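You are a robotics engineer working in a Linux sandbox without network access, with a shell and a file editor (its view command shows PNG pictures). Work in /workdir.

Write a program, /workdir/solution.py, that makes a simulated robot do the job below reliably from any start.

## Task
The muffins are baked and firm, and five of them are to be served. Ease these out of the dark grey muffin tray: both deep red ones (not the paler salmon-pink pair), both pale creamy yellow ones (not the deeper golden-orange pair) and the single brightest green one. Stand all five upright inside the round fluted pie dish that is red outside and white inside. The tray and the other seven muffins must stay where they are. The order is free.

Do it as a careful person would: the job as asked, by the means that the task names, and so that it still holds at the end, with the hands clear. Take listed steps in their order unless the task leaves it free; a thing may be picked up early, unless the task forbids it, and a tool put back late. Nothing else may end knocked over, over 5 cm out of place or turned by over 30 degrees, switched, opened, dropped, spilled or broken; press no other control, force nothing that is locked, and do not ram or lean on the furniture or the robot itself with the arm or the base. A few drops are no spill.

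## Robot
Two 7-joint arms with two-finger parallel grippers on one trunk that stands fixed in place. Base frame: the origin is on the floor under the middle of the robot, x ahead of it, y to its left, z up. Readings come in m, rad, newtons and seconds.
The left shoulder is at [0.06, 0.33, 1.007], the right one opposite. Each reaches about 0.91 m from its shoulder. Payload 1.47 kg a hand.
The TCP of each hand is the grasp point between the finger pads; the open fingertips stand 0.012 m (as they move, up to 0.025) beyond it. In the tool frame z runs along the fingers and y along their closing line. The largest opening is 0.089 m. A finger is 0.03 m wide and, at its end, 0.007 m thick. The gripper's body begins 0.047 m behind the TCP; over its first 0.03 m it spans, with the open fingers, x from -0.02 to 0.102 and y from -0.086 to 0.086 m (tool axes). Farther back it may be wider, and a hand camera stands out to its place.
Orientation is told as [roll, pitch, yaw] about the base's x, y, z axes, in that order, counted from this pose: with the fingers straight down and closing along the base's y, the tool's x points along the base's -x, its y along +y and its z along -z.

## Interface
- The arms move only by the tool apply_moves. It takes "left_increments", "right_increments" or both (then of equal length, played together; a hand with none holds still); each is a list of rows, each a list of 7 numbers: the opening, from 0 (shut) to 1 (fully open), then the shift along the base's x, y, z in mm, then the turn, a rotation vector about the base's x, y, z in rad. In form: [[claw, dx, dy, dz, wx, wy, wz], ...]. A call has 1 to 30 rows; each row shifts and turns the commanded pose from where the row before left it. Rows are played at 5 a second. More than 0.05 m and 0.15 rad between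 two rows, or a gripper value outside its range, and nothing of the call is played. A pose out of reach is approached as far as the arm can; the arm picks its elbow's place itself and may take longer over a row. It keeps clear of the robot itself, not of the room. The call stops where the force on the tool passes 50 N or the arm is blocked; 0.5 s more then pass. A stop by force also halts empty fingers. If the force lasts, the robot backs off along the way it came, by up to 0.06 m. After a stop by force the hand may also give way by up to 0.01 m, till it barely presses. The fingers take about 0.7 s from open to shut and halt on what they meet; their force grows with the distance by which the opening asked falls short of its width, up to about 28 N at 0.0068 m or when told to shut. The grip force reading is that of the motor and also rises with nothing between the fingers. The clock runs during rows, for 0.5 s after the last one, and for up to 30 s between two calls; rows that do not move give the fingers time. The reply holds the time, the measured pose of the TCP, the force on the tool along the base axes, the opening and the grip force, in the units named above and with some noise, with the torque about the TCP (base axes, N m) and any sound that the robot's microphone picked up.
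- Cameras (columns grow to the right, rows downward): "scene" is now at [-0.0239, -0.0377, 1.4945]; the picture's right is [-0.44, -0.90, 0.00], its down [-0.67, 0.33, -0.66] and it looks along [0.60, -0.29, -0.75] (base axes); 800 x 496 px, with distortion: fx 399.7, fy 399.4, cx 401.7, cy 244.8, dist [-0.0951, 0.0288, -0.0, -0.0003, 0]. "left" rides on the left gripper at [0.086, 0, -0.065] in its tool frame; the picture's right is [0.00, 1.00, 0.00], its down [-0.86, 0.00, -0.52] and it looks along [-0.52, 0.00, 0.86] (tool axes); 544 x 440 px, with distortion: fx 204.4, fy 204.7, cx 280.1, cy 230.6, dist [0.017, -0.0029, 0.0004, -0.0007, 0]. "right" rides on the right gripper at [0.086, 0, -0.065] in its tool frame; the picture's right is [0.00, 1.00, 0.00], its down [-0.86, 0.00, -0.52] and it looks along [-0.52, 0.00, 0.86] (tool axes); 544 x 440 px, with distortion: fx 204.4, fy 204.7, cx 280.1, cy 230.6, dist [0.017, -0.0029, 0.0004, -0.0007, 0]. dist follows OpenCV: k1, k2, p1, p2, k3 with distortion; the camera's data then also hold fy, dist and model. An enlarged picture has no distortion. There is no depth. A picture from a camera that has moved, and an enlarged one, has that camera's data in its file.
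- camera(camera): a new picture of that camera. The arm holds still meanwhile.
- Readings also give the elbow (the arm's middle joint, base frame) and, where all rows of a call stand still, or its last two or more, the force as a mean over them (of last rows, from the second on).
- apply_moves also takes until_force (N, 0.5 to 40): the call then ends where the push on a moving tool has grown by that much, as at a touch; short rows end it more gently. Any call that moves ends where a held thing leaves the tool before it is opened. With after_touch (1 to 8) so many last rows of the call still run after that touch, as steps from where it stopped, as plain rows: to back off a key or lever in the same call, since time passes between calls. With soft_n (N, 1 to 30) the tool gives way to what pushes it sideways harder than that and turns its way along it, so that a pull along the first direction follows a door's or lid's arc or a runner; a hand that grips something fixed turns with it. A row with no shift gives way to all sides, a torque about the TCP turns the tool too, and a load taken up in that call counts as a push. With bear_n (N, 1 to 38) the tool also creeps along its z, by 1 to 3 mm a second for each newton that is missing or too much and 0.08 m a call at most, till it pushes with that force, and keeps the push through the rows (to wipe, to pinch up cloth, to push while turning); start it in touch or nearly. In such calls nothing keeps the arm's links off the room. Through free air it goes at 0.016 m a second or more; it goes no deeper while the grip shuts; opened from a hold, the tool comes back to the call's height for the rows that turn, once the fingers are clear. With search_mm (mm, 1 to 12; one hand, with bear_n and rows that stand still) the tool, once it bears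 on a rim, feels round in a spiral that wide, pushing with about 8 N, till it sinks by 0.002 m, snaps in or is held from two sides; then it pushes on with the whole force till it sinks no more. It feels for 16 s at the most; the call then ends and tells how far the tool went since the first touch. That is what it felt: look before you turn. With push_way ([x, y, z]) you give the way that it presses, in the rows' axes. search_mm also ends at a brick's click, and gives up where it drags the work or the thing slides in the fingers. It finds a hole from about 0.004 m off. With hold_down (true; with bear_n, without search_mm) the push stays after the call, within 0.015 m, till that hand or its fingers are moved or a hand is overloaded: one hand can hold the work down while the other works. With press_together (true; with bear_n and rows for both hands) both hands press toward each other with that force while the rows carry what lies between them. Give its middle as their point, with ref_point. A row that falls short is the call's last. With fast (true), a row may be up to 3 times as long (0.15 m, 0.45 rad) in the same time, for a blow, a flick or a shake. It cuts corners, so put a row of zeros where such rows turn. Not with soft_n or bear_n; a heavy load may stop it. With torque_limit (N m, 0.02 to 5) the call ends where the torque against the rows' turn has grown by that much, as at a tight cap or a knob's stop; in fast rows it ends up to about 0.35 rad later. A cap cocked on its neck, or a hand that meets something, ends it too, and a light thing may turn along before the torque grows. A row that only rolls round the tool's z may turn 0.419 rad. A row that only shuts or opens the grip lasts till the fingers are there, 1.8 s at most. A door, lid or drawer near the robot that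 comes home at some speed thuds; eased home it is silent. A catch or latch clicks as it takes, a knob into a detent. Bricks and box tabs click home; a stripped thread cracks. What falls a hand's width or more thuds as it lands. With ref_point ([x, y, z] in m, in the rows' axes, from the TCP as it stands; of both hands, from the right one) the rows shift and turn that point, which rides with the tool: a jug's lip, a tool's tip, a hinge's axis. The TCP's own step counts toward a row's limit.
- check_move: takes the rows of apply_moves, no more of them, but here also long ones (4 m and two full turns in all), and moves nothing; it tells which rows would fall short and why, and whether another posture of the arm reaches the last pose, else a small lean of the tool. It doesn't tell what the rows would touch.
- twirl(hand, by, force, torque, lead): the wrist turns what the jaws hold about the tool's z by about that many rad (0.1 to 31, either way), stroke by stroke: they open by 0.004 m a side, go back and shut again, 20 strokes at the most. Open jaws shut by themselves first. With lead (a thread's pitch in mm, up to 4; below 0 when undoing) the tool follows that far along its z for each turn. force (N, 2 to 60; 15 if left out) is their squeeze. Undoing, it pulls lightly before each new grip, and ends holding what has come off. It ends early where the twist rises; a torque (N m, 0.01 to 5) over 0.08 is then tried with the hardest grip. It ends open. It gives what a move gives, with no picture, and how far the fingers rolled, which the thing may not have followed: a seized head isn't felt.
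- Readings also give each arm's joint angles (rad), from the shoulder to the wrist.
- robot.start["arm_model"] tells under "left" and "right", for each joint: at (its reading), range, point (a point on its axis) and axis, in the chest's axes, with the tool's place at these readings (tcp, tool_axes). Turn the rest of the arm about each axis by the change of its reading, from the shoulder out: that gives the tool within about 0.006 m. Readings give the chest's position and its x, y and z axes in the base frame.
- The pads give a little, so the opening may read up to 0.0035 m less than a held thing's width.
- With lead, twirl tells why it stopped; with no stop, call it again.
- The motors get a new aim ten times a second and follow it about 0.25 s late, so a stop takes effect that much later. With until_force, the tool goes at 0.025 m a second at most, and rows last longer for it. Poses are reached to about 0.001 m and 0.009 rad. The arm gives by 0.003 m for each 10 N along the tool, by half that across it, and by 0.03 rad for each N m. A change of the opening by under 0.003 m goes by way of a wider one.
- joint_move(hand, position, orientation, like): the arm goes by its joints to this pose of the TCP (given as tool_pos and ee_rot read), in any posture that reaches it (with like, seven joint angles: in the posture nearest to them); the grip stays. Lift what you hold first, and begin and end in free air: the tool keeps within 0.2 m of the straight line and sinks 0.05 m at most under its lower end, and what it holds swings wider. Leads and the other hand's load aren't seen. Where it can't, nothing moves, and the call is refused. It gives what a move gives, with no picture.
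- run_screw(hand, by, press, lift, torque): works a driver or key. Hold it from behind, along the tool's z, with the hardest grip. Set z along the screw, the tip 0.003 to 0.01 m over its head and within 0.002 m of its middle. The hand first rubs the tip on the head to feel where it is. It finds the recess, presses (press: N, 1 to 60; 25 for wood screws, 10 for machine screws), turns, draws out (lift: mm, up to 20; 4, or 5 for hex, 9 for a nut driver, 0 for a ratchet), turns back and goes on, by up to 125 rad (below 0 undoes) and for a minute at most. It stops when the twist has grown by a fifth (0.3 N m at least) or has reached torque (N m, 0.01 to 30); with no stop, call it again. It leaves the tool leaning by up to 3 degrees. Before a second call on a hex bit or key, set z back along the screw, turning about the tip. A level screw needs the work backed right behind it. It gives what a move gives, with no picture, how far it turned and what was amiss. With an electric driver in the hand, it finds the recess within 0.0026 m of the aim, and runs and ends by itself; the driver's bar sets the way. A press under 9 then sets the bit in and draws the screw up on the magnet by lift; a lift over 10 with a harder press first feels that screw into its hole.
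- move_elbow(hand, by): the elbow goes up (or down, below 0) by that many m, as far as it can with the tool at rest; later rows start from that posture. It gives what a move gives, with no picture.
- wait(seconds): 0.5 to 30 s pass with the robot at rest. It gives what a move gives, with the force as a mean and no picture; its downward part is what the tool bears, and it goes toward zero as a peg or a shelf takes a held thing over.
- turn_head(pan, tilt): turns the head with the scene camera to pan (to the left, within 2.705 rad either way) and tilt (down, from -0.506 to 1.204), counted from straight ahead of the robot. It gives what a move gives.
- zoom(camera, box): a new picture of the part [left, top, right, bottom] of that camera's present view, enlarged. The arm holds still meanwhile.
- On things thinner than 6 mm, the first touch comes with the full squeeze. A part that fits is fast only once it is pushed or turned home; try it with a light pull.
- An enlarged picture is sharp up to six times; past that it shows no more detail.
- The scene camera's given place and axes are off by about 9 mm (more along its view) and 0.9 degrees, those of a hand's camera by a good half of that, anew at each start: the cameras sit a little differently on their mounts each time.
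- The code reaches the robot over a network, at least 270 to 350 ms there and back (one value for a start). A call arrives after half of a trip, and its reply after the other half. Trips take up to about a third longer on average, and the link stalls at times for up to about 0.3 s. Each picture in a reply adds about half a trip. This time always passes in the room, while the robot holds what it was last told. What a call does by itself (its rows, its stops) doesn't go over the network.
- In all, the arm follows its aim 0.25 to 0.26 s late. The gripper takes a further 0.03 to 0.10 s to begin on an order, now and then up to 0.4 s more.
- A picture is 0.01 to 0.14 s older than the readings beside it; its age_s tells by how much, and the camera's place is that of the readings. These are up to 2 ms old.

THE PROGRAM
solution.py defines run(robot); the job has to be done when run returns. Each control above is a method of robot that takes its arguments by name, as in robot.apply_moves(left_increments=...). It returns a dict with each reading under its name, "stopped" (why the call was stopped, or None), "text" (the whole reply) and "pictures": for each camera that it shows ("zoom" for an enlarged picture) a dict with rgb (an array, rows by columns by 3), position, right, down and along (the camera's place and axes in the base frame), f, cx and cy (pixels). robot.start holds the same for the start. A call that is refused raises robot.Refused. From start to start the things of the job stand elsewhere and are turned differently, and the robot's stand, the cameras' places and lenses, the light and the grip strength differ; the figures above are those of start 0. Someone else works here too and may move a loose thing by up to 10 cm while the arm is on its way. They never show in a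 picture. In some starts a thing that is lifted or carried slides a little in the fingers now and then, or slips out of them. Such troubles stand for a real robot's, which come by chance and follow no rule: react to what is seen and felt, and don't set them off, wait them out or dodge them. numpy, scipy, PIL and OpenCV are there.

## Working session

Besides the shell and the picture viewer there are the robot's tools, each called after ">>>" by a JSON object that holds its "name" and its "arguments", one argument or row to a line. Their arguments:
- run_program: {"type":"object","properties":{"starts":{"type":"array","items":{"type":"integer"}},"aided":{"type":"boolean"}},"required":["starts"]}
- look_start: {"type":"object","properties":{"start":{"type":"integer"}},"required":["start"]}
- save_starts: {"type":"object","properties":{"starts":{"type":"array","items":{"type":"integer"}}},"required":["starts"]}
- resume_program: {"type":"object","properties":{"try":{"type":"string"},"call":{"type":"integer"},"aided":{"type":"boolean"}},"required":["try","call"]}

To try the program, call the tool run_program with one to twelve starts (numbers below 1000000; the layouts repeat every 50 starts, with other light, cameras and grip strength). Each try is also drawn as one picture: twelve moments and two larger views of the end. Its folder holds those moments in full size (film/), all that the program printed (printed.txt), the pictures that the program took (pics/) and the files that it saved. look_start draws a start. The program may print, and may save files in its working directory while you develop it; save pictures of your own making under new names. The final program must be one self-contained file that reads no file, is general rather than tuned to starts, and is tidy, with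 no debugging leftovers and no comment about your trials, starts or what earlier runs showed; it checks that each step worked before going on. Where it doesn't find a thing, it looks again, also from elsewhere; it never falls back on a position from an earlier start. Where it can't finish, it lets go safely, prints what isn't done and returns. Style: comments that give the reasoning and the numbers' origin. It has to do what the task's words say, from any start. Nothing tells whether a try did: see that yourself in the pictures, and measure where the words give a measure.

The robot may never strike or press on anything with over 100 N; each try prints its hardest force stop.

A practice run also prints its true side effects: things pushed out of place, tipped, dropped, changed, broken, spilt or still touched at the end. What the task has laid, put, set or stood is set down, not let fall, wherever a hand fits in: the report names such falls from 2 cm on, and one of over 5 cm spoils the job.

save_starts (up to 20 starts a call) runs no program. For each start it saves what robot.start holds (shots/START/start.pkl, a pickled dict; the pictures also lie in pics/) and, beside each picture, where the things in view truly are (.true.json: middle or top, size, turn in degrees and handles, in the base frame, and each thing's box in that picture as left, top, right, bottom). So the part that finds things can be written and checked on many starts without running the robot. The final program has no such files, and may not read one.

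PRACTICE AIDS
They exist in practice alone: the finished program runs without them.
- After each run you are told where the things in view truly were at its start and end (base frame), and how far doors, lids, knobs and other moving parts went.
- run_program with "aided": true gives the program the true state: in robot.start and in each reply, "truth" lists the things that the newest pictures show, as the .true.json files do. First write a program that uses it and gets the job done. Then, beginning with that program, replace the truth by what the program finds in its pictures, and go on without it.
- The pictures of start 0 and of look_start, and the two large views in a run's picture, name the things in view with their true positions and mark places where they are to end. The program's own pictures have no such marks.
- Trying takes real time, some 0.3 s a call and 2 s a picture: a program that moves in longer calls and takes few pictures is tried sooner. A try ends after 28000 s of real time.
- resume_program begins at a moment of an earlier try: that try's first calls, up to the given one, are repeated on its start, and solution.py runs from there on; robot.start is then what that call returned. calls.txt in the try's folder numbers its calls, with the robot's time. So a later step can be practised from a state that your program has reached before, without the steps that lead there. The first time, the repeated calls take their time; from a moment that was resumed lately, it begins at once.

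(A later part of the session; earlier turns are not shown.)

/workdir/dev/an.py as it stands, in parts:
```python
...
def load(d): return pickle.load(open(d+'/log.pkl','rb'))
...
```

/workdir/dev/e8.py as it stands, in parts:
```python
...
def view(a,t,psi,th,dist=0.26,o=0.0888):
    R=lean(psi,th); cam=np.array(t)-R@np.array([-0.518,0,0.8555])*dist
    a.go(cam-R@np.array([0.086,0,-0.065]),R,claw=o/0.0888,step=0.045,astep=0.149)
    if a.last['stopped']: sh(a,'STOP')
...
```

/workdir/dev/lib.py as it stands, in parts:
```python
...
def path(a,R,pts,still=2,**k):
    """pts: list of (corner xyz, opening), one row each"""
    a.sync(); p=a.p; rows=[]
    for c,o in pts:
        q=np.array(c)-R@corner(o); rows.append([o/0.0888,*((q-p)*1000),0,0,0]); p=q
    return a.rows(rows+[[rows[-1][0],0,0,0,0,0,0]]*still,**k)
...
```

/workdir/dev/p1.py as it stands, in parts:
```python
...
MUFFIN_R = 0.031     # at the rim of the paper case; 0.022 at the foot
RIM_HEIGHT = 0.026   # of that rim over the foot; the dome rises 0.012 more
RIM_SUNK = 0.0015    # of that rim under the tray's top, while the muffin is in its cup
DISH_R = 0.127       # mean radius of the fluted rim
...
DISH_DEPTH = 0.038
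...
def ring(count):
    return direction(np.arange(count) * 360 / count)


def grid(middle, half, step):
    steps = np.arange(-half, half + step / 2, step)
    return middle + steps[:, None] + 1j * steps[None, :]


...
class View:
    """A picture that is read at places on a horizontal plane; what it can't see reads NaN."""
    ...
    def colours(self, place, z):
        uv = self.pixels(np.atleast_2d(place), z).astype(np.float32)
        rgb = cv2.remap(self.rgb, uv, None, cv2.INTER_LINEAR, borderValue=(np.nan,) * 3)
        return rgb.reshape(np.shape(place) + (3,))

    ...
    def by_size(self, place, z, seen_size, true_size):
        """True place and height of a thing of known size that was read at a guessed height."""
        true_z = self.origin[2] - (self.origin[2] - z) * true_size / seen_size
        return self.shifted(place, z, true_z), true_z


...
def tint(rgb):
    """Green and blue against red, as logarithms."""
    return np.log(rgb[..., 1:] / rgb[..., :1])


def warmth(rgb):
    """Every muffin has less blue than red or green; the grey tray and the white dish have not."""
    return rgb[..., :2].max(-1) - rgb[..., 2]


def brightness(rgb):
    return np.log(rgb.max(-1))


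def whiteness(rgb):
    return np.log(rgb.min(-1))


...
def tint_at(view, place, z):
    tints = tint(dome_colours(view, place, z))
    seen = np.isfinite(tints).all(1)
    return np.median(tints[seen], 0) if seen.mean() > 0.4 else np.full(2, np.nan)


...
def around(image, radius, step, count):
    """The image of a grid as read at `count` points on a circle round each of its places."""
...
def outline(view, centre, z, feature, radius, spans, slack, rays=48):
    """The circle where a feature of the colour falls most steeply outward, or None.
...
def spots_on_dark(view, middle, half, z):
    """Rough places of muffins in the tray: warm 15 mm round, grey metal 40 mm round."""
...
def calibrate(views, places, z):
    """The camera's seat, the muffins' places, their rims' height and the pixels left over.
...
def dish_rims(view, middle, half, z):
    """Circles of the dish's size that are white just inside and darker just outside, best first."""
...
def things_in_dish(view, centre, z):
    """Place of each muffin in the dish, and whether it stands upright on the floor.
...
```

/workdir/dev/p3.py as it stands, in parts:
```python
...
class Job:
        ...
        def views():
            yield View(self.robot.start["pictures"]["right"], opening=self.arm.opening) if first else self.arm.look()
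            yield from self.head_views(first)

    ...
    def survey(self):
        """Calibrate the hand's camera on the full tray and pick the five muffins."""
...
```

View /workdir/dev/v30.png

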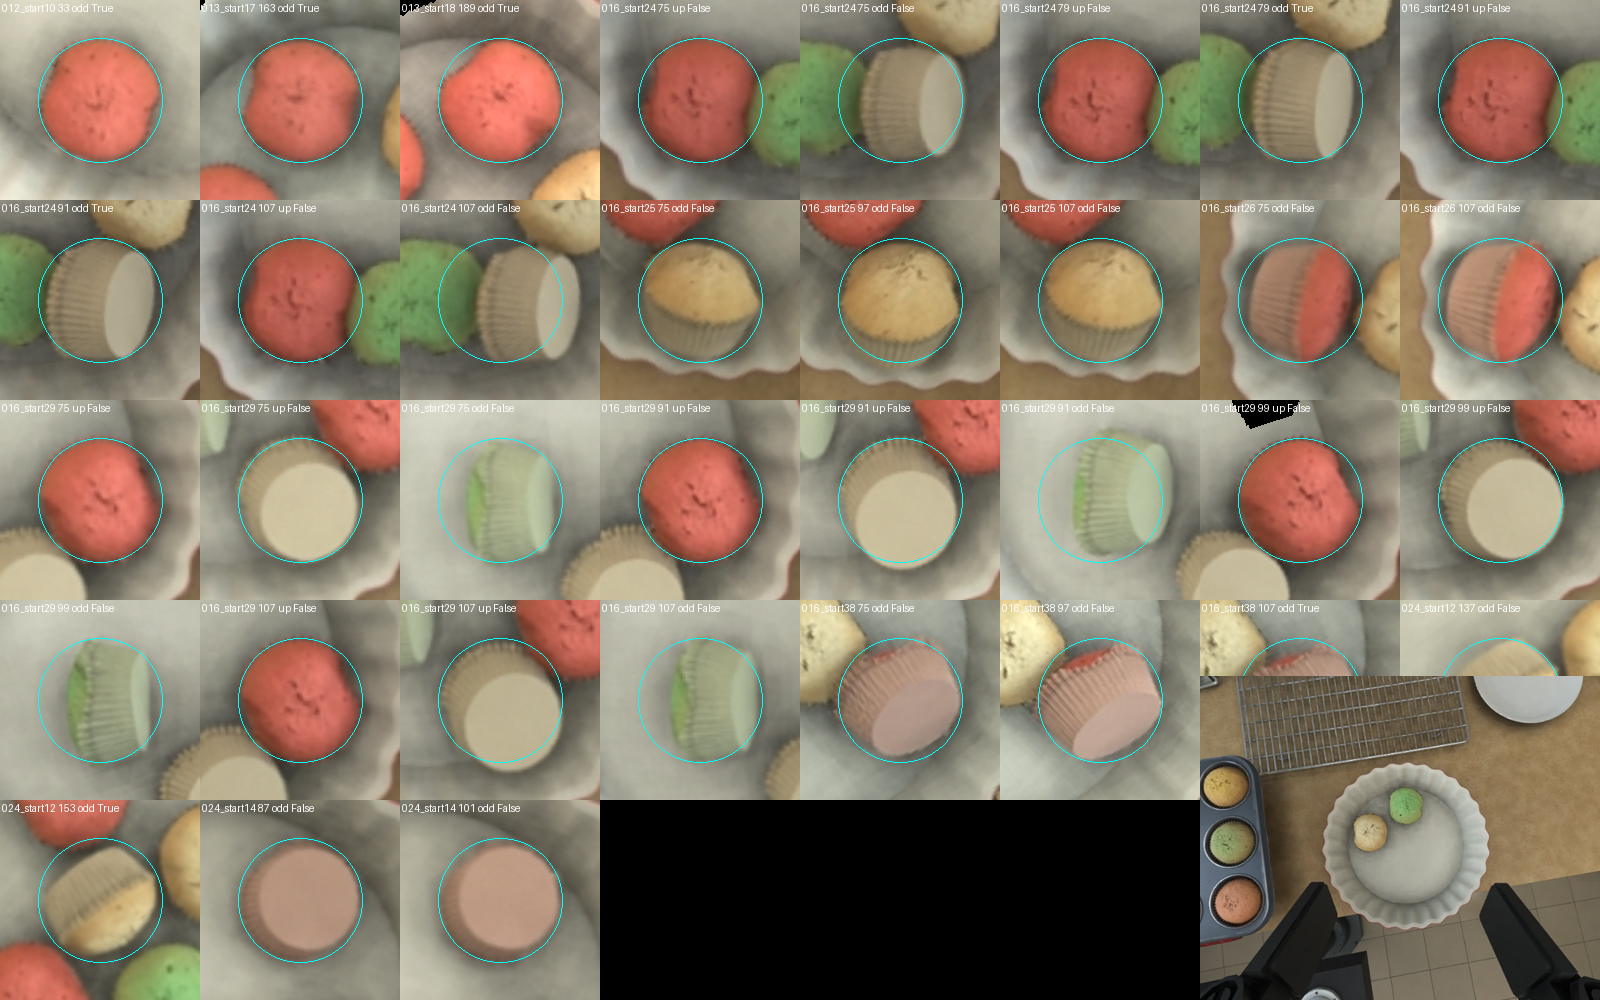

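```bash
cd /workdir && cat > dev/t31.py <<'E'
import sys,pickle; sys.path.insert(0,'dev')
exec(''.join(open(f'dev/p{i}.py').read() for i in (1,2,3)))
D=pickle.load(open('dev/dishpics.pkl','rb'))
def probe(view, middle, half, z):
    step = 0.005
    places = grid(middle, half + DISH_R, step)
    rgb = cv2.GaussianBlur(view.colours(places, z), (3, 3), 0)
    white = whiteness(rgb)
    inside = np.where(brightness(rgb) - white > 0.45, -np.inf, white)
    edge = around(inside, DISH_R - 0.009, step, 40) - around(white, DISH_R + 0.011, step, 40)
    edge = np.clip(edge, -0.15, 0.4) / 0.4
    score = np.nansum(edge, 0) / np.maximum(np.isfinite(edge).sum(0), 16)
    s=cv2.GaussianBlur(score, (3, 3), 0)
    g=places.flat[np.nanargmax(s)]
    f=outline(view, g, z, whiteness, DISH_R, (0.018, 0.009), 0.004, rays=96)
    return np.nanmax(s),g,f
seen=set()
for d in D:
    if d['run'] in seen and not d['run'].endswith('1139'): continue
    seen.add(d['run'])
    v=View(d['pic'],opening=d['op']); c=complex(*d['dish']['top'][:2])
    out=[]
    for z in (0.974,0.984,0.994):
        s,g,f=probe(v,c,0.1,z); out.append('%.2f d%2.0f r%3.0f on%.2f/%.2f'%(s,abs(g-c)*1000,f.radius*1000,f.on,f.seen) if f else '%.2f none'%s)
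    print(d['run'][5:],d['i'],' | '.join(out))
E
python dev/t31.py
```

```text
012_start0 14 0.75 d 3 r134 on0.85/0.85 | 0.94 d 3 r129 on0.85/0.85 | 0.95 d 7 r124 on0.85/0.85
012_start1 14 0.87 d 4 r132 on0.84/0.84 | 0.99 d 4 r127 on0.84/0.84 | 0.96 d 4 r122 on0.84/0.84
012_start10 14 0.67 d 8 r135 on0.82/0.82 | 0.92 d 8 r130 on0.82/0.82 | 0.97 d 8 r125 on0.82/0.82
012_start12 14 0.84 d 9 r133 on0.82/0.83 | 0.98 d 9 r128 on0.82/0.83 | 0.97 d 4 r123 on0.82/0.83
012_start16 14 0.63 d 4 r135 on0.92/0.92 | 0.87 d 4 r130 on0.92/0.92 | 0.91 d 3 r125 on0.92/0.92
012_start27 14 0.92 d 7 r130 on0.81/0.82 | 0.96 d 7 r125 on0.81/0.82 | 0.82 d12 r120 on0.81/0.82
012_start3 14 0.90 d 4 r130 on0.93/0.93 | 0.93 d 8 r125 on0.93/0.93 | 0.79 d 4 r120 on0.93/0.93
012_start36 14 0.96 d 4 r129 on0.82/0.82 | 0.94 d 4 r124 on0.82/0.82 | 0.75 d 7 r119 on0.82/0.82
012_start4 14 0.80 d 9 r132 on0.85/0.86 | 0.94 d 4 r127 on0.85/0.86 | 0.87 d 4 r122 on0.85/0.86
012_start7 14 0.87 d 4 r130 on0.85/0.85 | 0.92 d 4 r125 on0.85/0.85 | 0.81 d 4 r120 on0.85/0.85
013_start11 14 0.74 d 9 r134 on0.89/0.90 | 0.92 d 9 r128 on0.89/0.90 | 0.92 d 9 r123 on0.88/0.89
013_start13 14 0.89 d 3 r131 on0.88/0.88 | 0.98 d 3 r126 on0.88/0.88 | 0.92 d 3 r121 on0.88/0.88
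013_start14 14 0.50 d15 r139 on0.81/0.81 | 0.74 d 3 r134 on0.80/0.80 | 0.94 d 3 r129 on0.80/0.80
013_start15 14 0.81 d 4 r132 on0.86/0.86 | 0.92 d 4 r127 on0.86/0.86 | 0.87 d 4 r122 on0.86/0.86
013_start17 14 0.83 d 8 r132 on0.89/0.90 | 0.94 d 4 r127 on0.89/0.90 | 0.90 d 4 r122 on0.89/0.90
013_start18 14 0.63 d 4 r136 on0.85/0.85 | 0.89 d 4 r131 on0.85/0.85 | 0.94 d 4 r125 on0.85/0.85
013_start19 14 0.75 d 4 r134 on0.81/0.81 | 0.94 d 8 r129 on0.81/0.81 | 0.95 d 4 r124 on0.81/0.81
013_start2 14 0.87 d11 r132 on0.88/0.88 | 0.98 d 9 r127 on0.88/0.88 | 0.93 d 4 r121 on0.88/0.88
013_start5 14 0.68 d 3 r135 on0.83/0.83 | 0.93 d 3 r130 on0.83/0.83 | 0.97 d 3 r125 on0.83/0.83
013_start6 14 0.89 d 7 r131 on0.86/0.86 | 0.98 d 7 r126 on0.85/0.85 | 0.91 d 7 r121 on0.85/0.85
013_start8 14 0.82 d 3 r132 on0.82/0.82 | 0.95 d 4 r127 on0.82/0.82 | 0.91 d 4 r122 on0.82/0.82
013_start9 14 0.83 d 8 r132 on0.90/0.90 | 0.93 d 8 r127 on0.88/0.89 | 0.85 d 8 r122 on0.88/0.89
016_start24 14 0.97 d12 r128 on0.82/0.82 | 0.96 d12 r123 on0.82/0.82 | 0.79 d12 r119 on0.82/0.82
016_start25 14 0.77 d 8 r132 on0.92/0.92 | 0.92 d 4 r127 on0.92/0.92 | 0.88 d 4 r122 on0.92/0.92
016_start26 14 0.49 d19 r139 on0.83/0.83 | 0.76 d 3 r133 on0.83/0.83 | 0.95 d 3 r128 on0.83/0.83
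016_start29 14 0.44 d18 r139 on0.86/0.86 | 0.75 d 4 r134 on0.84/0.84 | 0.96 d 4 r129 on0.84/0.84
016_start38 14 0.69 d 4 r135 on0.82/0.82 | 0.94 d 4 r130 on0.82/0.82 | 0.98 d 4 r125 on0.82/0.82
020_start1034 13 0.91 d 8 r130 on0.84/0.84 | 0.98 d 8 r125 on0.84/0.84 | 0.87 d 8 r120 on0.84/0.84
020_start1139 12 0.54 d28 r123 on0.50/0.93 | 0.52 d18 r139 on0.81/0.81 | 0.77 d 4 r134 on0.80/0.81
020_start1139 28 0.52 d34 r124 on0.45/0.97 | 0.51 d18 r139 on0.83/0.83 | 0.76 d 4 r134 on0.83/0.83
020_start1139 44 0.50 d33 r124 on0.47/0.98 | 0.51 d18 r139 on0.83/0.83 | 0.74 d 4 r134 on0.82/0.82
020_start1139 60 0.46 d32 r124 on0.48/0.96 | 0.48 d23 r139 on0.82/0.82 | 0.74 d 4 r134 on0.82/0.82
020_start1139 76 0.42 d33 r123 on0.46/0.96 | 0.47 d18 r139 on0.82/0.82 | 0.71 d 4 r134 on0.82/0.82
020_start1139 92 0.40 d32 r123 on0.50/0.96 | 0.46 d18 r139 on0.82/0.82 | 0.69 d 4 r134 on0.82/0.82
020_start1210 12 0.61 d 9 r136 on0.85/0.85 | 0.87 d 4 r131 on0.84/0.84 | 0.94 d 4 r125 on0.84/0.84
020_start13 13 0.90 d 3 r131 on0.88/0.88 | 0.98 d 3 r126 on0.88/0.88 | 0.93 d 3 r121 on0.88/0.88
020_start15 15 0.81 d 4 r132 on0.85/0.85 | 0.93 d 4 r127 on0.85/0.85 | 0.86 d 4 r122 on0.85/0.85
020_start27 13 0.91 d 7 r130 on0.85/0.85 | 0.96 d 7 r125 on0.84/0.85 | 0.82 d12 r120 on0.84/0.85
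020_start7 12 0.87 d 4 r130 on0.85/0.85 | 0.92 d 4 r125 on0.85/0.85 | 0.81 d 3 r120 on0.85/0.85
020_start732 12 0.69 d 4 r134 on0.83/0.83 | 0.91 d 4 r129 on0.83/0.83 | 0.92 d 4 r123 on0.83/0.83
021_start0 12 0.73 d 3 r134 on0.86/0.86 | 0.94 d 3 r129 on0.86/0.86 | 0.96 d 7 r124 on0.86/0.86
021_start1 12 0.88 d 4 r132 on0.84/0.84 | 0.99 d 4 r127 on0.84/0.84 | 0.95 d 4 r122 on0.83/0.83
021_start3 12 0.90 d 8 r130 on0.91/0.91 | 0.94 d 8 r125 on0.90/0.90 | 0.78 d 4 r120 on0.90/0.90
021_start4 12 0.79 d 9 r132 on0.84/0.85 | 0.93 d 4 r127 on0.84/0.85 | 0.86 d 4 r122 on0.83/0.85
021_start5 42 0.68 d 3 r135 on0.83/0.83 | 0.92 d 4 r130 on0.83/0.83 | 0.96 d 3 r125 on0.83/0.83
021_start6 12 0.88 d 7 r132 on0.83/0.84 | 0.98 d 7 r126 on0.83/0.84 | 0.91 d 7 r121 on0.83/0.84
021_start7 12 0.87 d 4 r130 on0.85/0.85 | 0.92 d 4 r125 on0.85/0.85 | 0.80 d 4 r120 on0.85/0.85
021_start9 12 0.83 d 8 r132 on0.89/0.89 | 0.93 d 8 r127 on0.88/0.88 | 0.86 d 8 r122 on0.88/0.88
023_start0 12 0.74 d 3 r134 on0.86/0.86 | 0.94 d 3 r129 on0.86/0.86 | 0.96 d 7 r124 on0.86/0.86
023_start1 12 0.88 d 4 r132 on0.84/0.84 | 0.99 d 4 r127 on0.84/0.84 | 0.95 d 4 r122 on0.84/0.84
023_start15 15 0.80 d 4 r132 on0.85/0.85 | 0.93 d 4 r127 on0.85/0.85 | 0.86 d 4 r122 on0.85/0.85
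023_start21 12 0.93 d 7 r130 on0.82/0.82 | 0.97 d12 r125 on0.82/0.82 | 0.86 d14 r120 on0.82/0.82
023_start27 13 0.91 d 7 r130 on0.84/0.84 | 0.96 d 7 r125 on0.84/0.84 | 0.82 d12 r120 on0.83/0.84
023_start3 12 0.89 d 8 r130 on0.91/0.91 | 0.93 d 8 r125 on0.90/0.90 | 0.78 d 4 r120 on0.90/0.90
023_start4 12 0.80 d 9 r132 on0.83/0.85 | 0.93 d 4 r127 on0.82/0.85 | 0.86 d 4 r122 on0.81/0.85
023_start9 12 0.83 d 8 r132 on0.88/0.88 | 0.93 d 8 r127 on0.88/0.88 | 0.86 d 8 r122 on0.88/0.88
024_start10 20 0.69 d 8 r135 on0.82/0.82 | 0.92 d 8 r130 on0.82/0.82 | 0.96 d 8 r125 on0.82/0.82
024_start11 12 0.73 d13 r134 on0.90/0.91 | 0.92 d 9 r129 on0.89/0.90 | 0.92 d 9 r124 on0.89/0.90
024_start12 13 0.83 d11 r133 on0.81/0.83 | 0.98 d 9 r128 on0.81/0.83 | 0.97 d 4 r123 on0.81/0.83
024_start14 12 0.50 d13 r139 on0.81/0.81 | 0.74 d 3 r134 on0.81/0.81 | 0.94 d 3 r129 on0.81/0.81
024_start17 12 0.83 d 8 r132 on0.88/0.88 | 0.95 d 4 r127 on0.88/0.88 | 0.91 d 4 r122 on0.86/0.86
024_start36 12 0.96 d 4 r129 on0.80/0.80 | 0.94 d 3 r124 on0.80/0.80 | 0.76 d17 r119 on0.80/0.80
```

```bash
cd /workdir && cat > dev/t32.py <<'E'
# calibration and colours of each logged run
import sys,pickle,glob,os; sys.path.insert(0,'dev')
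from an import load
exec(''.join(open(f'dev/p{i}.py').read() for i in (1,2,3)))
D=pickle.load(open('dev/dishpics.pkl','rb'))
C={}
for r in sorted({d['run'] for d in D}):
    L=load(r); op=0.088; views=[]
    for d in L:
        op=d.get('right_opening',op)
        if d.get('call')=='camera' and 'right' in d['pictures']: views.append(View(d['pictures']['right'],opening=op))
        if len(views)==4: break
    M=[t for t in L[0]['truth'] if t['name'].endswith('muffin')]
    if len(M)<12:
        for d in L[1:12]:
            m=[t for t in d.get('truth',[]) if t['name'].endswith('muffin')]
            if len(m)==12: M=m; break
    places=np.array([complex(*t['centre'][:2]) for t in M])
    mount,pl,level,err=calibrate(views,places,0.995)
    if not err<0.5: print(r,'bad',err); continue
    tints=np.nanmedian([[tint_at(v,p,level) for p in pl] for v in views],0)
    col={n:tints[[k for k,t in enumerate(M) if t['name']==n]].mean(0) for n in {t['name'] for t in M}}
    C[r]=dict(mount=mount,level=level,col=col)
    d=[d for d in D if d['run']==r][0]; v=View(d['pic'],mount,d['op']); c=complex(*d['dish']['top'][:2])
    rim=next(dish_rims(v,c,0.2,level+RIM_SUNK-0.012),None)
    print(r[5:],np.round(mount*1000,1),round(level,4),round(err,2),rim and round(rim.radius*1000,1),flush=True)
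pickle.dump(C,open('dev/cals.pkl','wb'))
E
time python dev/t32.py 2>&1 | grep -v Warn
```

```text
012_start0 [-2.3 -1.9  3.   5.   6.6 -0.3] 0.995 0.1 127.1
012_start1 [ 2.1  1.4 -2.4 -4.8 -1.3 -4.7] 0.996 0.15 127.2
012_start10 [-0.8 -4.   3.8 -7.8 -4.3  4. ] 0.9958 0.12 127.6
012_start12 [-1.4  5.4  0.1  5.9  0.7  4.6] 0.9955 0.13 127.4
012_start16 [-1.5  2.8  4.9  0.3 -7.4 -6.7] 0.9953 0.1 126.9
012_start27 [-1.2 -3.9 -2.3 -7.9  0.8 -1.2] 0.9931 0.08 127.0
012_start3 [-1.5  8.3 -6.7 -1.3 -9.3  2.3] 0.9965 0.12 127.3
012_start36 [ 3.1 -1.7 -7.3 -1.8  0.8 -0.6] 0.9952 0.1 127.1
012_start4 [ 2.   3.7 -2.3 -2.1 -4.5  0.2] 0.9954 0.16 127.7
012_start7 [-0.5  3.1 -6.4  0.5 -4.5 -1.2] 0.9965 0.14 127.3
013_start11 [ 5.   3.  -0.5  9.1 -9.  -0.7] 0.9967 0.11 127.0
013_start13 [-0.3 -0.4 -3.3 -4.4  3.3  4.3] 0.9958 0.13 127.2
013_start14 [-0.6  2.3  7.9 -4.6 -2.7  0.4] 0.9968 0.1 128.6
013_start15 [-0.4 -0.9 -2.2 -4.7  1.9  7.1] 0.9967 0.12 127.5
013_start17 [ -7.1   4.6  -4.8   9.2 -14.1   4.2] 0.9979 0.2 127.3
013_start18 [-2.7  1.   5.4 -4.7 -9.  -0.4] 0.9952 0.13 127.6
013_start19 [  0.3  -2.2   0.4  -4.4 -10.8   2.1] 0.9959 0.13 127.9
013_start2 [ 1.7  4.2 -3.8  7.6 -3.1  3.1] 0.9962 0.12 127.3
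013_start5 [-0.4 -1.4  4.1  1.7  0.8  0.6] 0.9948 0.1 127.5
013_start6 [-7.8  2.2 -2.9 -0.7  0.1 -0.3] 0.9959 0.13 127.1
013_start8 [ 1.5 -3.1 -1.1  8.7  7.8  1.5] 0.9958 0.14 127.2
013_start9 [-2.6  2.4 -1.6  8.6  2.3  3.4] 0.9954 0.12 126.7
016_start24 [ 5.  -6.  -8.2 -5.  -1.5  3.5] 0.9951 0.12 127.4
016_start25 [ 1.6  2.9 -2.6  8.5 -5.3 -5.1] 0.9963 0.14 127.0
016_start26 [-0.1  3.7 10.7 -3.7 10.3  4.1] 0.9953 0.1 127.1
016_start29 [ 1.7  1.   9.7  4.4 -4.1  2.3] 0.9963 0.17 128.0
016_start38 [ 0.4  1.7  2.4  1.2 -1.7  4.1] 0.997 0.15 127.7
020_start1034 [ 5.  -3.6 -4.8 -8.9  7.3  2.7] 0.9958 0.1 127.5
runs/020_start1139 bad inf
020_start1210 [ 3.4  1.   3.1  1.5 -0.5 -0. ] 0.9966 0.09 127.8
020_start13 [-0.3 -0.7 -1.6 -3.3  3.6  4.9] 0.9955 0.1 126.6
020_start15 [-0.4 -0.8 -1.9 -5.1  2.2  6.4] 0.9965 0.11 127.4
020_start27 [-1.2 -4.3 -2.  -7.4  0.5  0.4] 0.9922 0.08 127.5
020_start7 [-0.6  2.9 -6.   1.1 -4.6  0.7] 0.9965 0.14 127.1
020_start732 [ -1.1   2.4  -0.5 -12.6 -15.    4.2] 0.9963 0.13 128.0
021_start0 [-2.6 -2.   3.5  5.1  5.5 -0.2] 0.9948 0.11 127.1
021_start1 [ 2.7  0.5 -1.8 -2.2  0.3 -2.1] 0.9951 0.15 127.2
021_start3 [-1.2  8.3 -6.5 -1.3 -7.9  3.1] 0.9968 0.1 127.0
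021_start4 [ 2.2  3.7 -1.5 -2.6 -4.5  1.5] 0.9949 0.13 127.4
021_start5 [-0.8 -1.7  2.6  4.2  0.1  2.2] 0.9961 0.11 127.7
021_start6 [-7.2  2.4 -3.5 -1.4  2.1  1.1] 0.9955 0.11 127.6
021_start7 [-0.4  3.  -5.5  0.7 -4.3 -0.9] 0.9959 0.15 127.1
021_start9 [-2.1  2.6 -2.1  7.7  4.   3.5] 0.9948 0.14 127.5
023_start0 [-2.5 -1.8  3.1  4.9  6.6 -1.1] 0.9954 0.12 127.0
023_start1 [ 2.7  0.5 -1.4 -2.  -0.3 -3.8] 0.9949 0.19 127.1
023_start15 [-0.5 -0.9 -2.2 -4.9  1.8  6.1] 0.9966 0.1 127.6
023_start21 [ -7.5  -3.2  -8.4 -11.2  -7.8  -3.3] 0.9978 0.2 127.4
023_start27 [-1.1 -4.3 -2.1 -7.4  0.7  0.9] 0.9924 0.05 127.5
023_start3 [-1.   8.2 -6.7 -1.2 -7.5  3.1] 0.9964 0.11 127.2
023_start4 [ 2.2  3.6 -1.7 -2.1 -4.3  1.9] 0.995 0.13 127.5
023_start9 [-2.4  2.5 -1.2  8.3  3.   2. ] 0.9952 0.11 126.8
024_start10 [-0.5 -4.   3.9 -8.  -3.7  5.7] 0.9956 0.1 127.6
024_start11 [ 5.1  3.  -0.3  8.7 -8.7  0.2] 0.9966 0.1 127.2
024_start12 [-2.1  5.8 -1.4  5.  -1.3  2.8] 0.9967 0.12 127.5
024_start14 [-0.4  1.9  8.  -3.9 -1.9  1.5] 0.9971 0.12 128.5
024_start17 [ -6.4   4.7  -4.4   9.  -11.4   3. ] 0.9978 0.18 127.1
024_start36 [ 3.  -1.7 -6.7 -1.9  0.1 -0.6] 0.9948 0.1 126.9
real	2m25.384s
user	2m19.048s
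sys	0m3.096s
```

```bash
cd /workdir && cat > dev/t33.py <<'E'
import sys,pickle,glob,os; sys.path.insert(0,'dev')
from an import load
exec(''.join(open(f'dev/p{i}.py').read() for i in (1,2,3)))
class Rep:
    Refused=ValueError
    def __init__(s,L): s.L=L; s.i=0; s.start=L[0]
    def __getattr__(s,n):
        def f(**k):
            s.i+=1; d=s.L[s.i]; assert d['call']==n,(s.i,d['call'],n); return d
        return f
_cal=calibrate
def calibrate(views,places,z):
    for v in views:
        fits=[outline(v,p,z,brightness,MUFFIN_R,(0.009,0.004),0.0012) for p in spots_on_dark(v,places.mean(),0.25,z)]
        print('  z %.4f radii'%z,np.round([f.radius*1000 for f in fits if f and f.on>0.6],1))
    r=_cal(views,places,z); print('  ->',np.round(r[0]*1000,1),round(r[2],4),r[3]); return r
for r in sys.argv[1:]:
    L=load(r); j=Job(Rep(L)); j.survey(); print(r,j.robot.i)
    print([ (t['name'],t['centre']) for t in L[0]['truth'] if 'muffin' in t['name']][:3], L[0]['chest position'])
E
python dev/t33.py runs/020_start1139 runs/020_start1034 2>&1 | grep -v Warn
```

```text
  z 1.0117 radii [31.8 31.4 31.4 31.3 32.6 31.5 31.1 30.6 31.3 30.5]
  z 1.0117 radii [32.  31.7 31.6 30.9 32.8 31.7 31.9 30.9 31.9 31.2 31.7]
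  z 1.0117 radii [31.7 32.  32.  31.6 32.7 32.  31.8 30.8 32.  31.2 31.9]
  z 1.0117 radii [31.4 32.3 32.1 32.3 32.8 32.2 32.3 32.2 31.5 32.1]
  -> [-3.2  2.8 18.2  4.8 -7.2  2. ] 0.9968 0.1425479575831366
runs/020_start1139 8
[('bright green muffin', [0.519, -0.322, 0.989]), ('yellow muffin', [0.519, -0.238, 0.989]), ('yellow muffin', [0.519, -0.155, 0.989])] [0.0, 0.0001, 1.0072]
  z 0.9951 radii [31.3 30.9 31.4 30.7 32.  31.3 30.3 31.2 31.3 30.8]
  z 0.9951 radii [30.9 30.4 30.8 31.4 31.7 31.1 30.4 30.8 31.1 30.5 30.8]
  z 0.9951 radii [30.4 31.  31.2 30.9 31.8 31.1 30.6 30.6 31.  30.2 30.4]
  z 0.9951 radii [29.7 30.6 30.3 29.9 30.7 30.3 30.5 29.8 29.6]
  -> [ 5.  -3.5 -5.3 -9.2  7.2  3.5] 0.9958 0.09147539382952982
runs/020_start1034 9
[('bright green muffin', [0.519, -0.322, 0.989]), ('yellow muffin', [0.519, -0.238, 0.989]), ('yellow muffin', [0.519, -0.155, 0.989])] [0.0001, -0.0, 1.0071]
```

```bash
cd /workdir && cat > dev/t34.py <<'E'
import sys,pickle; sys.path.insert(0,'dev')
exec(''.join(open(f'dev/p{i}.py').read() for i in (1,2,3)))
D=pickle.load(open('dev/dishpics.pkl','rb')); C=pickle.load(open('dev/cals.pkl','rb'))
rows=[]
for k,d in enumerate(D):
    if d['run'] not in C: continue
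    c0=C[d['run']]
    v=View(d['pic'],c0['mount'],d['op']); c=complex(*d['dish']['top'][:2]); dz=c0['level']+RIM_SUNK-0.012
    rim=next(dish_rims(v,c,0.1,dz),None)
    if not rim: print('no rim',d['run'],d['i']); continue
    dish,dz=v.by_size(rim.centre,dz,rim.radius,DISH_R); z=dz-DISH_DEPTH+RIM_HEIGHT
    M=[t for t in d['truth'] if t['name'].endswith('muffin') and abs(complex(*t['centre'][:2])-c)<0.12]
    for place,up in things_in_dish(v,dish,z):
        t=min(M,key=lambda t:abs(complex(*t['centre'][:2])-place),default=None)
        if t is None or abs(complex(*t['centre'][:2])-place)>0.03: print('ghost',d['run'],d['i'],place,up); continue
        h=t['top_z']-t['centre'][2]; cz=np.array(t['corners'])[:,2].mean()-t['centre'][2]
        cls='up' if h<0.0205 and cz>0.004 else 'odd'
        col=c0['col'][t['name']]
        f=outline(v,place,z,lambda rgb: warmth(np.log(rgb)),MUFFIN_R,(0.012,0.006),0.002)
        rgb=v.colours(place+np.outer(ring(16),[0.006,0.011,0.015,0.019]),z+0.006)
        tt=tint(rgb); sect=np.nanmedian(np.stack([np.roll(tt,s,0) for s in range(-2,3)],1).reshape(16,-1,2),1)
        dist=np.linalg.norm(sect-col,axis=-1)
        spread=np.linalg.norm(sect[:,None]-sect[None],axis=-1).max()
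        br=brightness(rgb); bs=np.nanmedian(np.stack([np.roll(br,s,0) for s in range(-2,3)],1).reshape(16,-1),1)
        rows.append(dict(run=d['run'],i=d['i'],k=k,name=t['name'],cls=cls,up=up,place=place,z=z,dish=dish,
            med=np.linalg.norm(tint_at(v,place,z)-col),mx=dist.max(),spread=spread,bs=np.ptp(bs),on=f and f.on/f.seen,r=f and f.radius,off=abs(place-dish)))
pickle.dump(rows,open('dev/dishrows.pkl','wb'))
print(Counter((r['cls'],bool(r['up'])) for r in rows))
for n in sorted({r['name'] for r in rows}):
    U=[r for r in rows if r['cls']=='up' and r['name']==n and r['up']]
    print(n,len(U))
    for key in ('med','mx','spread','bs','on','r'): print('   ',key,np.round(np.percentile([r[key] or 0 for r in U],[0,1,5,50,95,99,100]),4))
for r in rows:
    if r['cls']=='odd' or not r['up']: print(r['run'][5:],r['i'],r['name'][:3],r['cls'],r['up'],*['%s %.3f'%(k,r[k] or 0) for k in ('med','mx','spread','bs','on','r','off')])
E
time python dev/t34.py 2>&1 | grep -v Warn
```

```text
Counter({('up', True): 842, ('odd', True): 90, ('odd', False): 28, ('up', False): 8})
bright green muffin 270
    med [0.0286 0.0312 0.034  0.0426 0.0604 0.0628 0.065 ]
    mx [0.0659 0.0701 0.078  0.0908 0.1031 0.108  0.1106]
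    spread [0.0269 0.0463 0.055  0.0726 0.0905 0.0966 0.1046]
    bs [0.0621 0.0682 0.0787 0.1359 0.1952 0.2073 0.2454]
    on [0.5625 0.6617 0.7708 0.8125 0.875  0.9023 0.9167]
    r [0.0298 0.0302 0.0305 0.0309 0.0311 0.0312 0.0312]
red muffin 248
    med [0.0237 0.0284 0.036  0.0725 0.1009 0.113  0.1217]
    mx [0.0697 0.0725 0.0798 0.1151 0.1516 0.1603 0.1627]
    spread [0.0448 0.0544 0.059  0.0814 0.1182 0.1267 0.1287]
    bs [0.0456 0.0464 0.0511 0.0865 0.1259 0.1398 0.1419]
    on [0.7292 0.75   0.75   0.8333 0.9375 1.     1.    ]
    r [0.0299 0.03   0.0303 0.0307 0.031  0.0311 0.0311]
yellow muffin 324
    med [0.0009 0.0011 0.0032 0.0094 0.103  0.1069 0.1105]
    mx [0.0244 0.0334 0.0368 0.0563 0.1664 0.1809 0.206 ]
    spread [0.0448 0.0515 0.0587 0.0858 0.1188 0.1351 0.1516]
    bs [0.0643 0.07   0.0762 0.1142 0.1631 0.1811 0.1874]
    on [0.6875 0.7292 0.75   0.8125 0.875  0.8958 0.9167]
    r [0.0303 0.0306 0.031  0.0313 0.0315 0.0316 0.0316]
012_start12 33 red odd True med 0.033 mx 0.087 spread 0.095 bs 0.110 on 0.833 r 0.030 off 0.059
012_start12 52 red odd True med 0.033 mx 0.065 spread 0.070 bs 0.099 on 0.833 r 0.030 off 0.059
012_start12 52 yel odd True med 0.090 mx 0.147 spread 0.104 bs 0.147 on 0.792 r 0.031 off 0.060
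012_start12 71 red odd True med 0.037 mx 0.090 spread 0.095 bs 0.115 on 0.875 r 0.030 off 0.059
012_start12 71 yel odd True med 0.091 mx 0.145 spread 0.104 bs 0.152 on 0.771 r 0.031 off 0.060
012_start12 90 red odd True med 0.040 mx 0.092 spread 0.101 bs 0.102 on 0.833 r 0.030 off 0.059
012_start12 90 yel odd True med 0.096 mx 0.152 spread 0.108 bs 0.151 on 0.812 r 0.031 off 0.060
012_start12 109 red odd True med 0.049 mx 0.098 spread 0.100 bs 0.122 on 0.875 r 0.030 off 0.059
012_start12 109 yel odd True med 0.100 mx 0.149 spread 0.099 bs 0.138 on 0.792 r 0.031 off 0.060
012_start16 52 yel odd True med 0.091 mx 0.168 spread 0.127 bs 0.135 on 0.833 r 0.031 off 0.058
012_start16 71 yel odd True med 0.090 mx 0.183 spread 0.127 bs 0.139 on 0.792 r 0.031 off 0.058
012_start16 90 yel odd True med 0.093 mx 0.178 spread 0.132 bs 0.135 on 0.812 r 0.031 off 0.057
012_start16 109 yel odd True med 0.095 mx 0.182 spread 0.127 bs 0.127 on 0.812 r 0.031 off 0.057
012_start3 33 red odd True med 0.042 mx 0.084 spread 0.055 bs 0.088 on 0.833 r 0.030 off 0.062
012_start3 52 red odd True med 0.048 mx 0.091 spread 0.062 bs 0.097 on 0.854 r 0.030 off 0.061
012_start3 71 red odd True med 0.058 mx 0.104 spread 0.073 bs 0.084 on 0.854 r 0.030 off 0.061
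012_start3 90 red odd True med 0.055 mx 0.102 spread 0.075 bs 0.099 on 0.854 r 0.030 off 0.061
012_start3 114 red odd True med 0.044 mx 0.093 spread 0.066 bs 0.091 on 0.854 r 0.030 off 0.061
012_start36 52 yel odd True med 0.099 mx 0.136 spread 0.090 bs 0.134 on 0.812 r 0.031 off 0.061
012_start36 71 red odd True med 0.075 mx 0.132 spread 0.084 bs 0.091 on 0.854 r 0.031 off 0.064
012_start36 71 yel odd True med 0.094 mx 0.138 spread 0.098 bs 0.158 on 0.812 r 0.031 off 0.061
012_start36 90 red odd True med 0.079 mx 0.137 spread 0.083 bs 0.087 on 0.833 r 0.031 off 0.065
012_start36 90 yel odd True med 0.097 mx 0.158 spread 0.117 bs 0.158 on 0.812 r 0.031 off 0.061
012_start36 109 red odd True med 0.081 mx 0.141 spread 0.089 bs 0.095 on 0.833 r 0.031 off 0.064
012_start36 109 yel odd True med 0.101 mx 0.145 spread 0.103 bs 0.158 on 0.792 r 0.031 off 0.061
013_start13 59 red odd True med 0.090 mx 0.149 spread 0.097 bs 0.101 on 0.833 r 0.031 off 0.060
013_start13 74 red odd True med 0.083 mx 0.135 spread 0.087 bs 0.091 on 0.875 r 0.031 off 0.060
013_start13 74 yel odd True med 0.102 mx 0.156 spread 0.110 bs 0.173 on 0.812 r 0.031 off 0.062
013_start13 89 red odd True med 0.085 mx 0.141 spread 0.092 bs 0.087 on 0.833 r 0.031 off 0.060
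013_start13 89 yel odd True med 0.102 mx 0.162 spread 0.116 bs 0.155 on 0.812 r 0.031 off 0.062
013_start15 74 yel odd True med 0.106 mx 0.174 spread 0.104 bs 0.116 on 0.792 r 0.031 off 0.063
013_start15 89 yel odd True med 0.109 mx 0.174 spread 0.088 bs 0.122 on 0.833 r 0.031 off 0.063
013_start18 59 red odd True med 0.081 mx 0.118 spread 0.067 bs 0.049 on 0.917 r 0.031 off 0.059
013_start18 74 red odd True med 0.096 mx 0.128 spread 0.065 bs 0.067 on 0.917 r 0.030 off 0.059
013_start18 116 red odd True med 0.087 mx 0.113 spread 0.058 bs 0.053 on 0.917 r 0.031 off 0.059
013_start18 158 red odd True med 0.089 mx 0.116 spread 0.060 bs 0.055 on 0.917 r 0.030 off 0.059
013_start18 189 red odd True med 0.083 mx 0.102 spread 0.051 bs 0.064 on 0.917 r 0.031 off 0.059
013_start19 89 red odd True med 0.048 mx 0.098 spread 0.090 bs 0.130 on 0.854 r 0.030 off 0.064
013_start5 74 yel odd True med 0.088 mx 0.156 spread 0.116 bs 0.130 on 0.792 r 0.031 off 0.061
013_start5 89 yel odd True med 0.106 mx 0.178 spread 0.136 bs 0.121 on 0.833 r 0.031 off 0.060
013_start6 74 yel odd True med 0.105 mx 0.155 spread 0.107 bs 0.118 on 0.812 r 0.031 off 0.064
013_start6 89 yel odd True med 0.102 mx 0.154 spread 0.104 bs 0.135 on 0.792 r 0.031 off 0.064
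013_start8 89 red odd True med 0.038 mx 0.093 spread 0.090 bs 0.057 on 0.854 r 0.031 off 0.063
013_start9 89 red odd True med 0.051 mx 0.092 spread 0.080 bs 0.080 on 0.896 r 0.031 off 0.063
016_start24 75 red up False med 0.078 mx 0.115 spread 0.066 bs 0.066 on 0.750 r 0.031 off 0.080
016_start24 75 yel odd False med 0.026 mx 0.141 spread 0.152 bs 0.253 on 0.604 r 0.030 off 0.066
016_start24 79 red up False med 0.081 mx 0.138 spread 0.090 bs 0.066 on 0.750 r 0.031 off 0.080
016_start24 79 yel odd True med 0.027 mx 0.160 spread 0.167 bs 0.210 on 0.625 r 0.030 off 0.071
016_start24 91 red up False med 0.083 mx 0.134 spread 0.077 bs 0.076 on 0.729 r 0.031 off 0.079
016_start24 91 yel odd True med 0.029 mx 0.161 spread 0.170 bs 0.180 on 0.625 r 0.031 off 0.071
016_start24 107 red up False med 0.077 mx 0.123 spread 0.082 bs 0.060 on 0.750 r 0.031 off 0.080
016_start24 107 yel odd True med 0.033 mx 0.159 spread 0.164 bs 0.268 on 0.667 r 0.031 off 0.071
016_start25 75 yel odd False med 0.175 mx 0.282 spread 0.282 bs 0.433 on 0.792 r 0.029 off 0.096
016_start25 97 yel odd False med 0.185 mx 0.289 spread 0.160 bs 0.089 on 0.667 r 0.028 off 0.094
016_start25 107 yel odd False med 0.177 mx 0.302 spread 0.191 bs 0.342 on 0.729 r 0.030 off 0.096
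016_start26 75 red odd False med 0.352 mx 0.486 spread 0.579 bs 0.224 on 0.708 r 0.028 off 0.094
016_start26 107 red odd False med 0.273 mx 0.494 spread 0.568 bs 0.205 on 0.750 r 0.029 off 0.095
016_start29 75 red up False med 0.068 mx 0.150 spread 0.115 bs 0.094 on 0.792 r 0.031 off 0.079
016_start29 75 yel odd False med 0.095 mx 0.100 spread 0.010 bs 0.015 on 0.771 r 0.033 off 0.075
016_start29 75 bri odd True med 0.284 mx 0.297 spread 0.098 bs 0.119 on 0.479 r 0.028 off 0.024
016_start29 91 red up False med 0.075 mx 0.147 spread 0.102 bs 0.102 on 0.750 r 0.031 off 0.079
016_start29 91 yel odd False med 0.089 mx 0.095 spread 0.017 bs 0.016 on 0.646 r 0.033 off 0.072
016_start29 91 bri odd True med 0.286 mx 0.300 spread 0.094 bs 0.137 on 0.542 r 0.029 off 0.024
016_start29 99 red up False med 0.058 mx 0.159 spread 0.128 bs 0.105 on 0.854 r 0.031 off 0.079
016_start29 99 yel odd False med 0.102 mx 0.111 spread 0.019 bs 0.021 on 0.812 r 0.032 off 0.075
016_start29 99 bri odd False med 0.271 mx 0.286 spread 0.106 bs 0.136 on 0.500 r 0.027 off 0.030
016_start29 107 red up False med 0.075 mx 0.146 spread 0.100 bs 0.089 on 0.792 r 0.031 off 0.078
016_start29 107 yel odd False med 0.090 mx 0.098 spread 0.012 bs 0.012 on 0.729 r 0.033 off 0.075
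016_start29 107 bri odd False med 0.289 mx 0.296 spread 0.061 bs 0.125 on 0.479 r 0.029 off 0.024
016_start38 75 red odd False med 0.591 mx 0.605 spread 0.131 bs 0.031 on 0.604 r 0.031 off 0.067
016_start38 97 red odd False med 0.523 mx 0.610 spread 0.137 bs 0.064 on 0.562 r 0.028 off 0.066
016_start38 107 red odd True med 0.533 mx 0.606 spread 0.135 bs 0.052 on 0.625 r 0.030 off 0.065
020_start13 77 yel odd True med 0.108 mx 0.150 spread 0.095 bs 0.163 on 0.792 r 0.031 off 0.061
020_start13 93 yel odd True med 0.109 mx 0.152 spread 0.098 bs 0.161 on 0.833 r 0.031 off 0.061
020_start15 79 yel odd True med 0.111 mx 0.177 spread 0.096 bs 0.126 on 0.833 r 0.031 off 0.063
020_start15 95 yel odd True med 0.112 mx 0.197 spread 0.120 bs 0.131 on 0.854 r 0.031 off 0.063
020_start7 76 yel odd True med 0.097 mx 0.152 spread 0.092 bs 0.119 on 0.792 r 0.031 off 0.065
021_start1 80 yel odd True med 0.090 mx 0.144 spread 0.118 bs 0.131 on 0.812 r 0.031 off 0.062
021_start1 93 yel odd True med 0.093 mx 0.142 spread 0.112 bs 0.147 on 0.854 r 0.031 off 0.062
021_start1 107 yel odd True med 0.083 mx 0.132 spread 0.104 bs 0.145 on 0.833 r 0.031 off 0.062
021_start1 123 yel odd True med 0.093 mx 0.129 spread 0.103 bs 0.148 on 0.792 r 0.031 off 0.062
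021_start1 139 yel odd True med 0.089 mx 0.138 spread 0.114 bs 0.148 on 0.875 r 0.031 off 0.062
021_start1 155 yel odd True med 0.088 mx 0.140 spread 0.114 bs 0.149 on 0.812 r 0.031 off 0.062
021_start4 84 yel odd True med 0.077 mx 0.128 spread 0.085 bs 0.085 on 0.792 r 0.031 off 0.067
021_start4 104 yel odd True med 0.082 mx 0.150 spread 0.105 bs 0.074 on 0.812 r 0.031 off 0.067
021_start5 108 yel odd True med 0.100 mx 0.172 spread 0.119 bs 0.136 on 0.792 r 0.031 off 0.062
021_start5 128 yel odd True med 0.100 mx 0.180 spread 0.124 bs 0.126 on 0.792 r 0.031 off 0.062
023_start1 68 yel odd True med 0.090 mx 0.134 spread 0.107 bs 0.134 on 0.792 r 0.031 off 0.062
023_start1 84 yel odd True med 0.099 mx 0.150 spread 0.118 bs 0.133 on 0.792 r 0.031 off 0.062
023_start1 96 yel odd True med 0.096 mx 0.135 spread 0.103 bs 0.126 on 0.792 r 0.031 off 0.062
023_start1 108 yel odd True med 0.086 mx 0.141 spread 0.107 bs 0.149 on 0.771 r 0.031 off 0.062
023_start1 110 yel odd True med 0.102 mx 0.161 spread 0.131 bs 0.136 on 0.854 r 0.031 off 0.061
023_start1 123 yel odd True med 0.094 mx 0.140 spread 0.110 bs 0.137 on 0.792 r 0.031 off 0.062
023_start1 139 yel odd True med 0.096 mx 0.149 spread 0.121 bs 0.140 on 0.792 r 0.031 off 0.061
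023_start15 142 yel odd True med 0.108 mx 0.184 spread 0.106 bs 0.127 on 0.792 r 0.031 off 0.064
023_start15 158 yel odd True med 0.115 mx 0.166 spread 0.084 bs 0.114 on 0.917 r 0.031 off 0.064
023_start3 111 yel odd True med 0.101 mx 0.159 spread 0.103 bs 0.098 on 0.792 r 0.031 off 0.065
023_start3 127 yel odd True med 0.105 mx 0.162 spread 0.098 bs 0.087 on 0.896 r 0.031 off 0.070
023_start4 103 yel odd True med 0.083 mx 0.142 spread 0.106 bs 0.083 on 0.792 r 0.031 off 0.066
023_start4 119 yel odd True med 0.083 mx 0.141 spread 0.105 bs 0.090 on 0.812 r 0.031 off 0.066
023_start9 134 yel odd True med 0.107 mx 0.165 spread 0.107 bs 0.090 on 0.792 r 0.031 off 0.064
023_start9 150 yel odd True med 0.097 mx 0.169 spread 0.102 bs 0.083 on 0.812 r 0.031 off 0.064
024_start11 64 yel odd True med 0.100 mx 0.171 spread 0.110 bs 0.164 on 0.812 r 0.031 off 0.062
024_start11 80 yel odd True med 0.102 mx 0.164 spread 0.105 bs 0.171 on 0.792 r 0.031 off 0.062
024_start11 92 yel odd True med 0.107 mx 0.179 spread 0.123 bs 0.179 on 0.771 r 0.031 off 0.062
024_start11 108 yel odd True med 0.101 mx 0.169 spread 0.107 bs 0.170 on 0.771 r 0.031 off 0.062
024_start11 119 yel odd True med 0.104 mx 0.171 spread 0.112 bs 0.181 on 0.771 r 0.031 off 0.062
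024_start11 135 yel odd True med 0.106 mx 0.177 spread 0.114 bs 0.171 on 0.792 r 0.031 off 0.062
024_start12 137 yel odd False med 0.037 mx 0.181 spread 0.176 bs 0.252 on 0.750 r 0.027 off 0.003
024_start12 153 yel odd True med 0.039 mx 0.155 spread 0.152 bs 0.227 on 0.750 r 0.028 off 0.003
024_start14 87 red odd False med 0.554 mx 0.559 spread 0.010 bs 0.004 on 0.875 r 0.030 off 0.064
024_start14 101 red odd False med 0.556 mx 0.561 spread 0.009 bs 0.016 on 0.854 r 0.030 off 0.064
024_start14 105 red odd False med 0.558 mx 0.559 spread 0.004 bs 0.005 on 0.917 r 0.030 off 0.064
024_start14 119 red odd False med 0.557 mx 0.564 spread 0.013 bs 0.015 on 0.708 r 0.030 off 0.062
024_start14 123 red odd False med 0.556 mx 0.559 spread 0.008 bs 0.007 on 0.917 r 0.030 off 0.064
024_start14 139 red odd False med 0.554 mx 0.558 spread 0.009 bs 0.007 on 0.896 r 0.030 off 0.064
024_start14 155 red odd False med 0.554 mx 0.560 spread 0.009 bs 0.010 on 0.875 r 0.030 off 0.064
024_start14 169 red odd False med 0.555 mx 0.558 spread 0.007 bs 0.004 on 0.917 r 0.030 off 0.065
024_start14 173 red odd False med 0.555 mx 0.559 spread 0.006 bs 0.007 on 0.896 r 0.030 off 0.064
024_start14 187 red odd False med 0.556 mx 0.560 spread 0.013 bs 0.018 on 0.833 r 0.030 off 0.064
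024_start14 191 red odd False med 0.555 mx 0.558 spread 0.009 bs 0.006 on 0.875 r 0.030 off 0.064
024_start14 205 red odd False med 0.561 mx 0.565 spread 0.007 bs 0.014 on 0.708 r 0.030 off 0.062
024_start14 209 red odd False med 0.554 mx 0.558 spread 0.009 bs 0.005 on 0.938 r 0.030 off 0.064
024_start17 103 yel odd True med 0.094 mx 0.154 spread 0.110 bs 0.121 on 0.771 r 0.031 off 0.064
024_start17 115 yel odd True med 0.094 mx 0.139 spread 0.095 bs 0.099 on 0.771 r 0.031 off 0.064
024_start17 131 yel odd True med 0.095 mx 0.153 spread 0.108 bs 0.114 on 0.833 r 0.031 off 0.064
real	1m1.489s
user	1m0.392s
sys	0m0.855s
```

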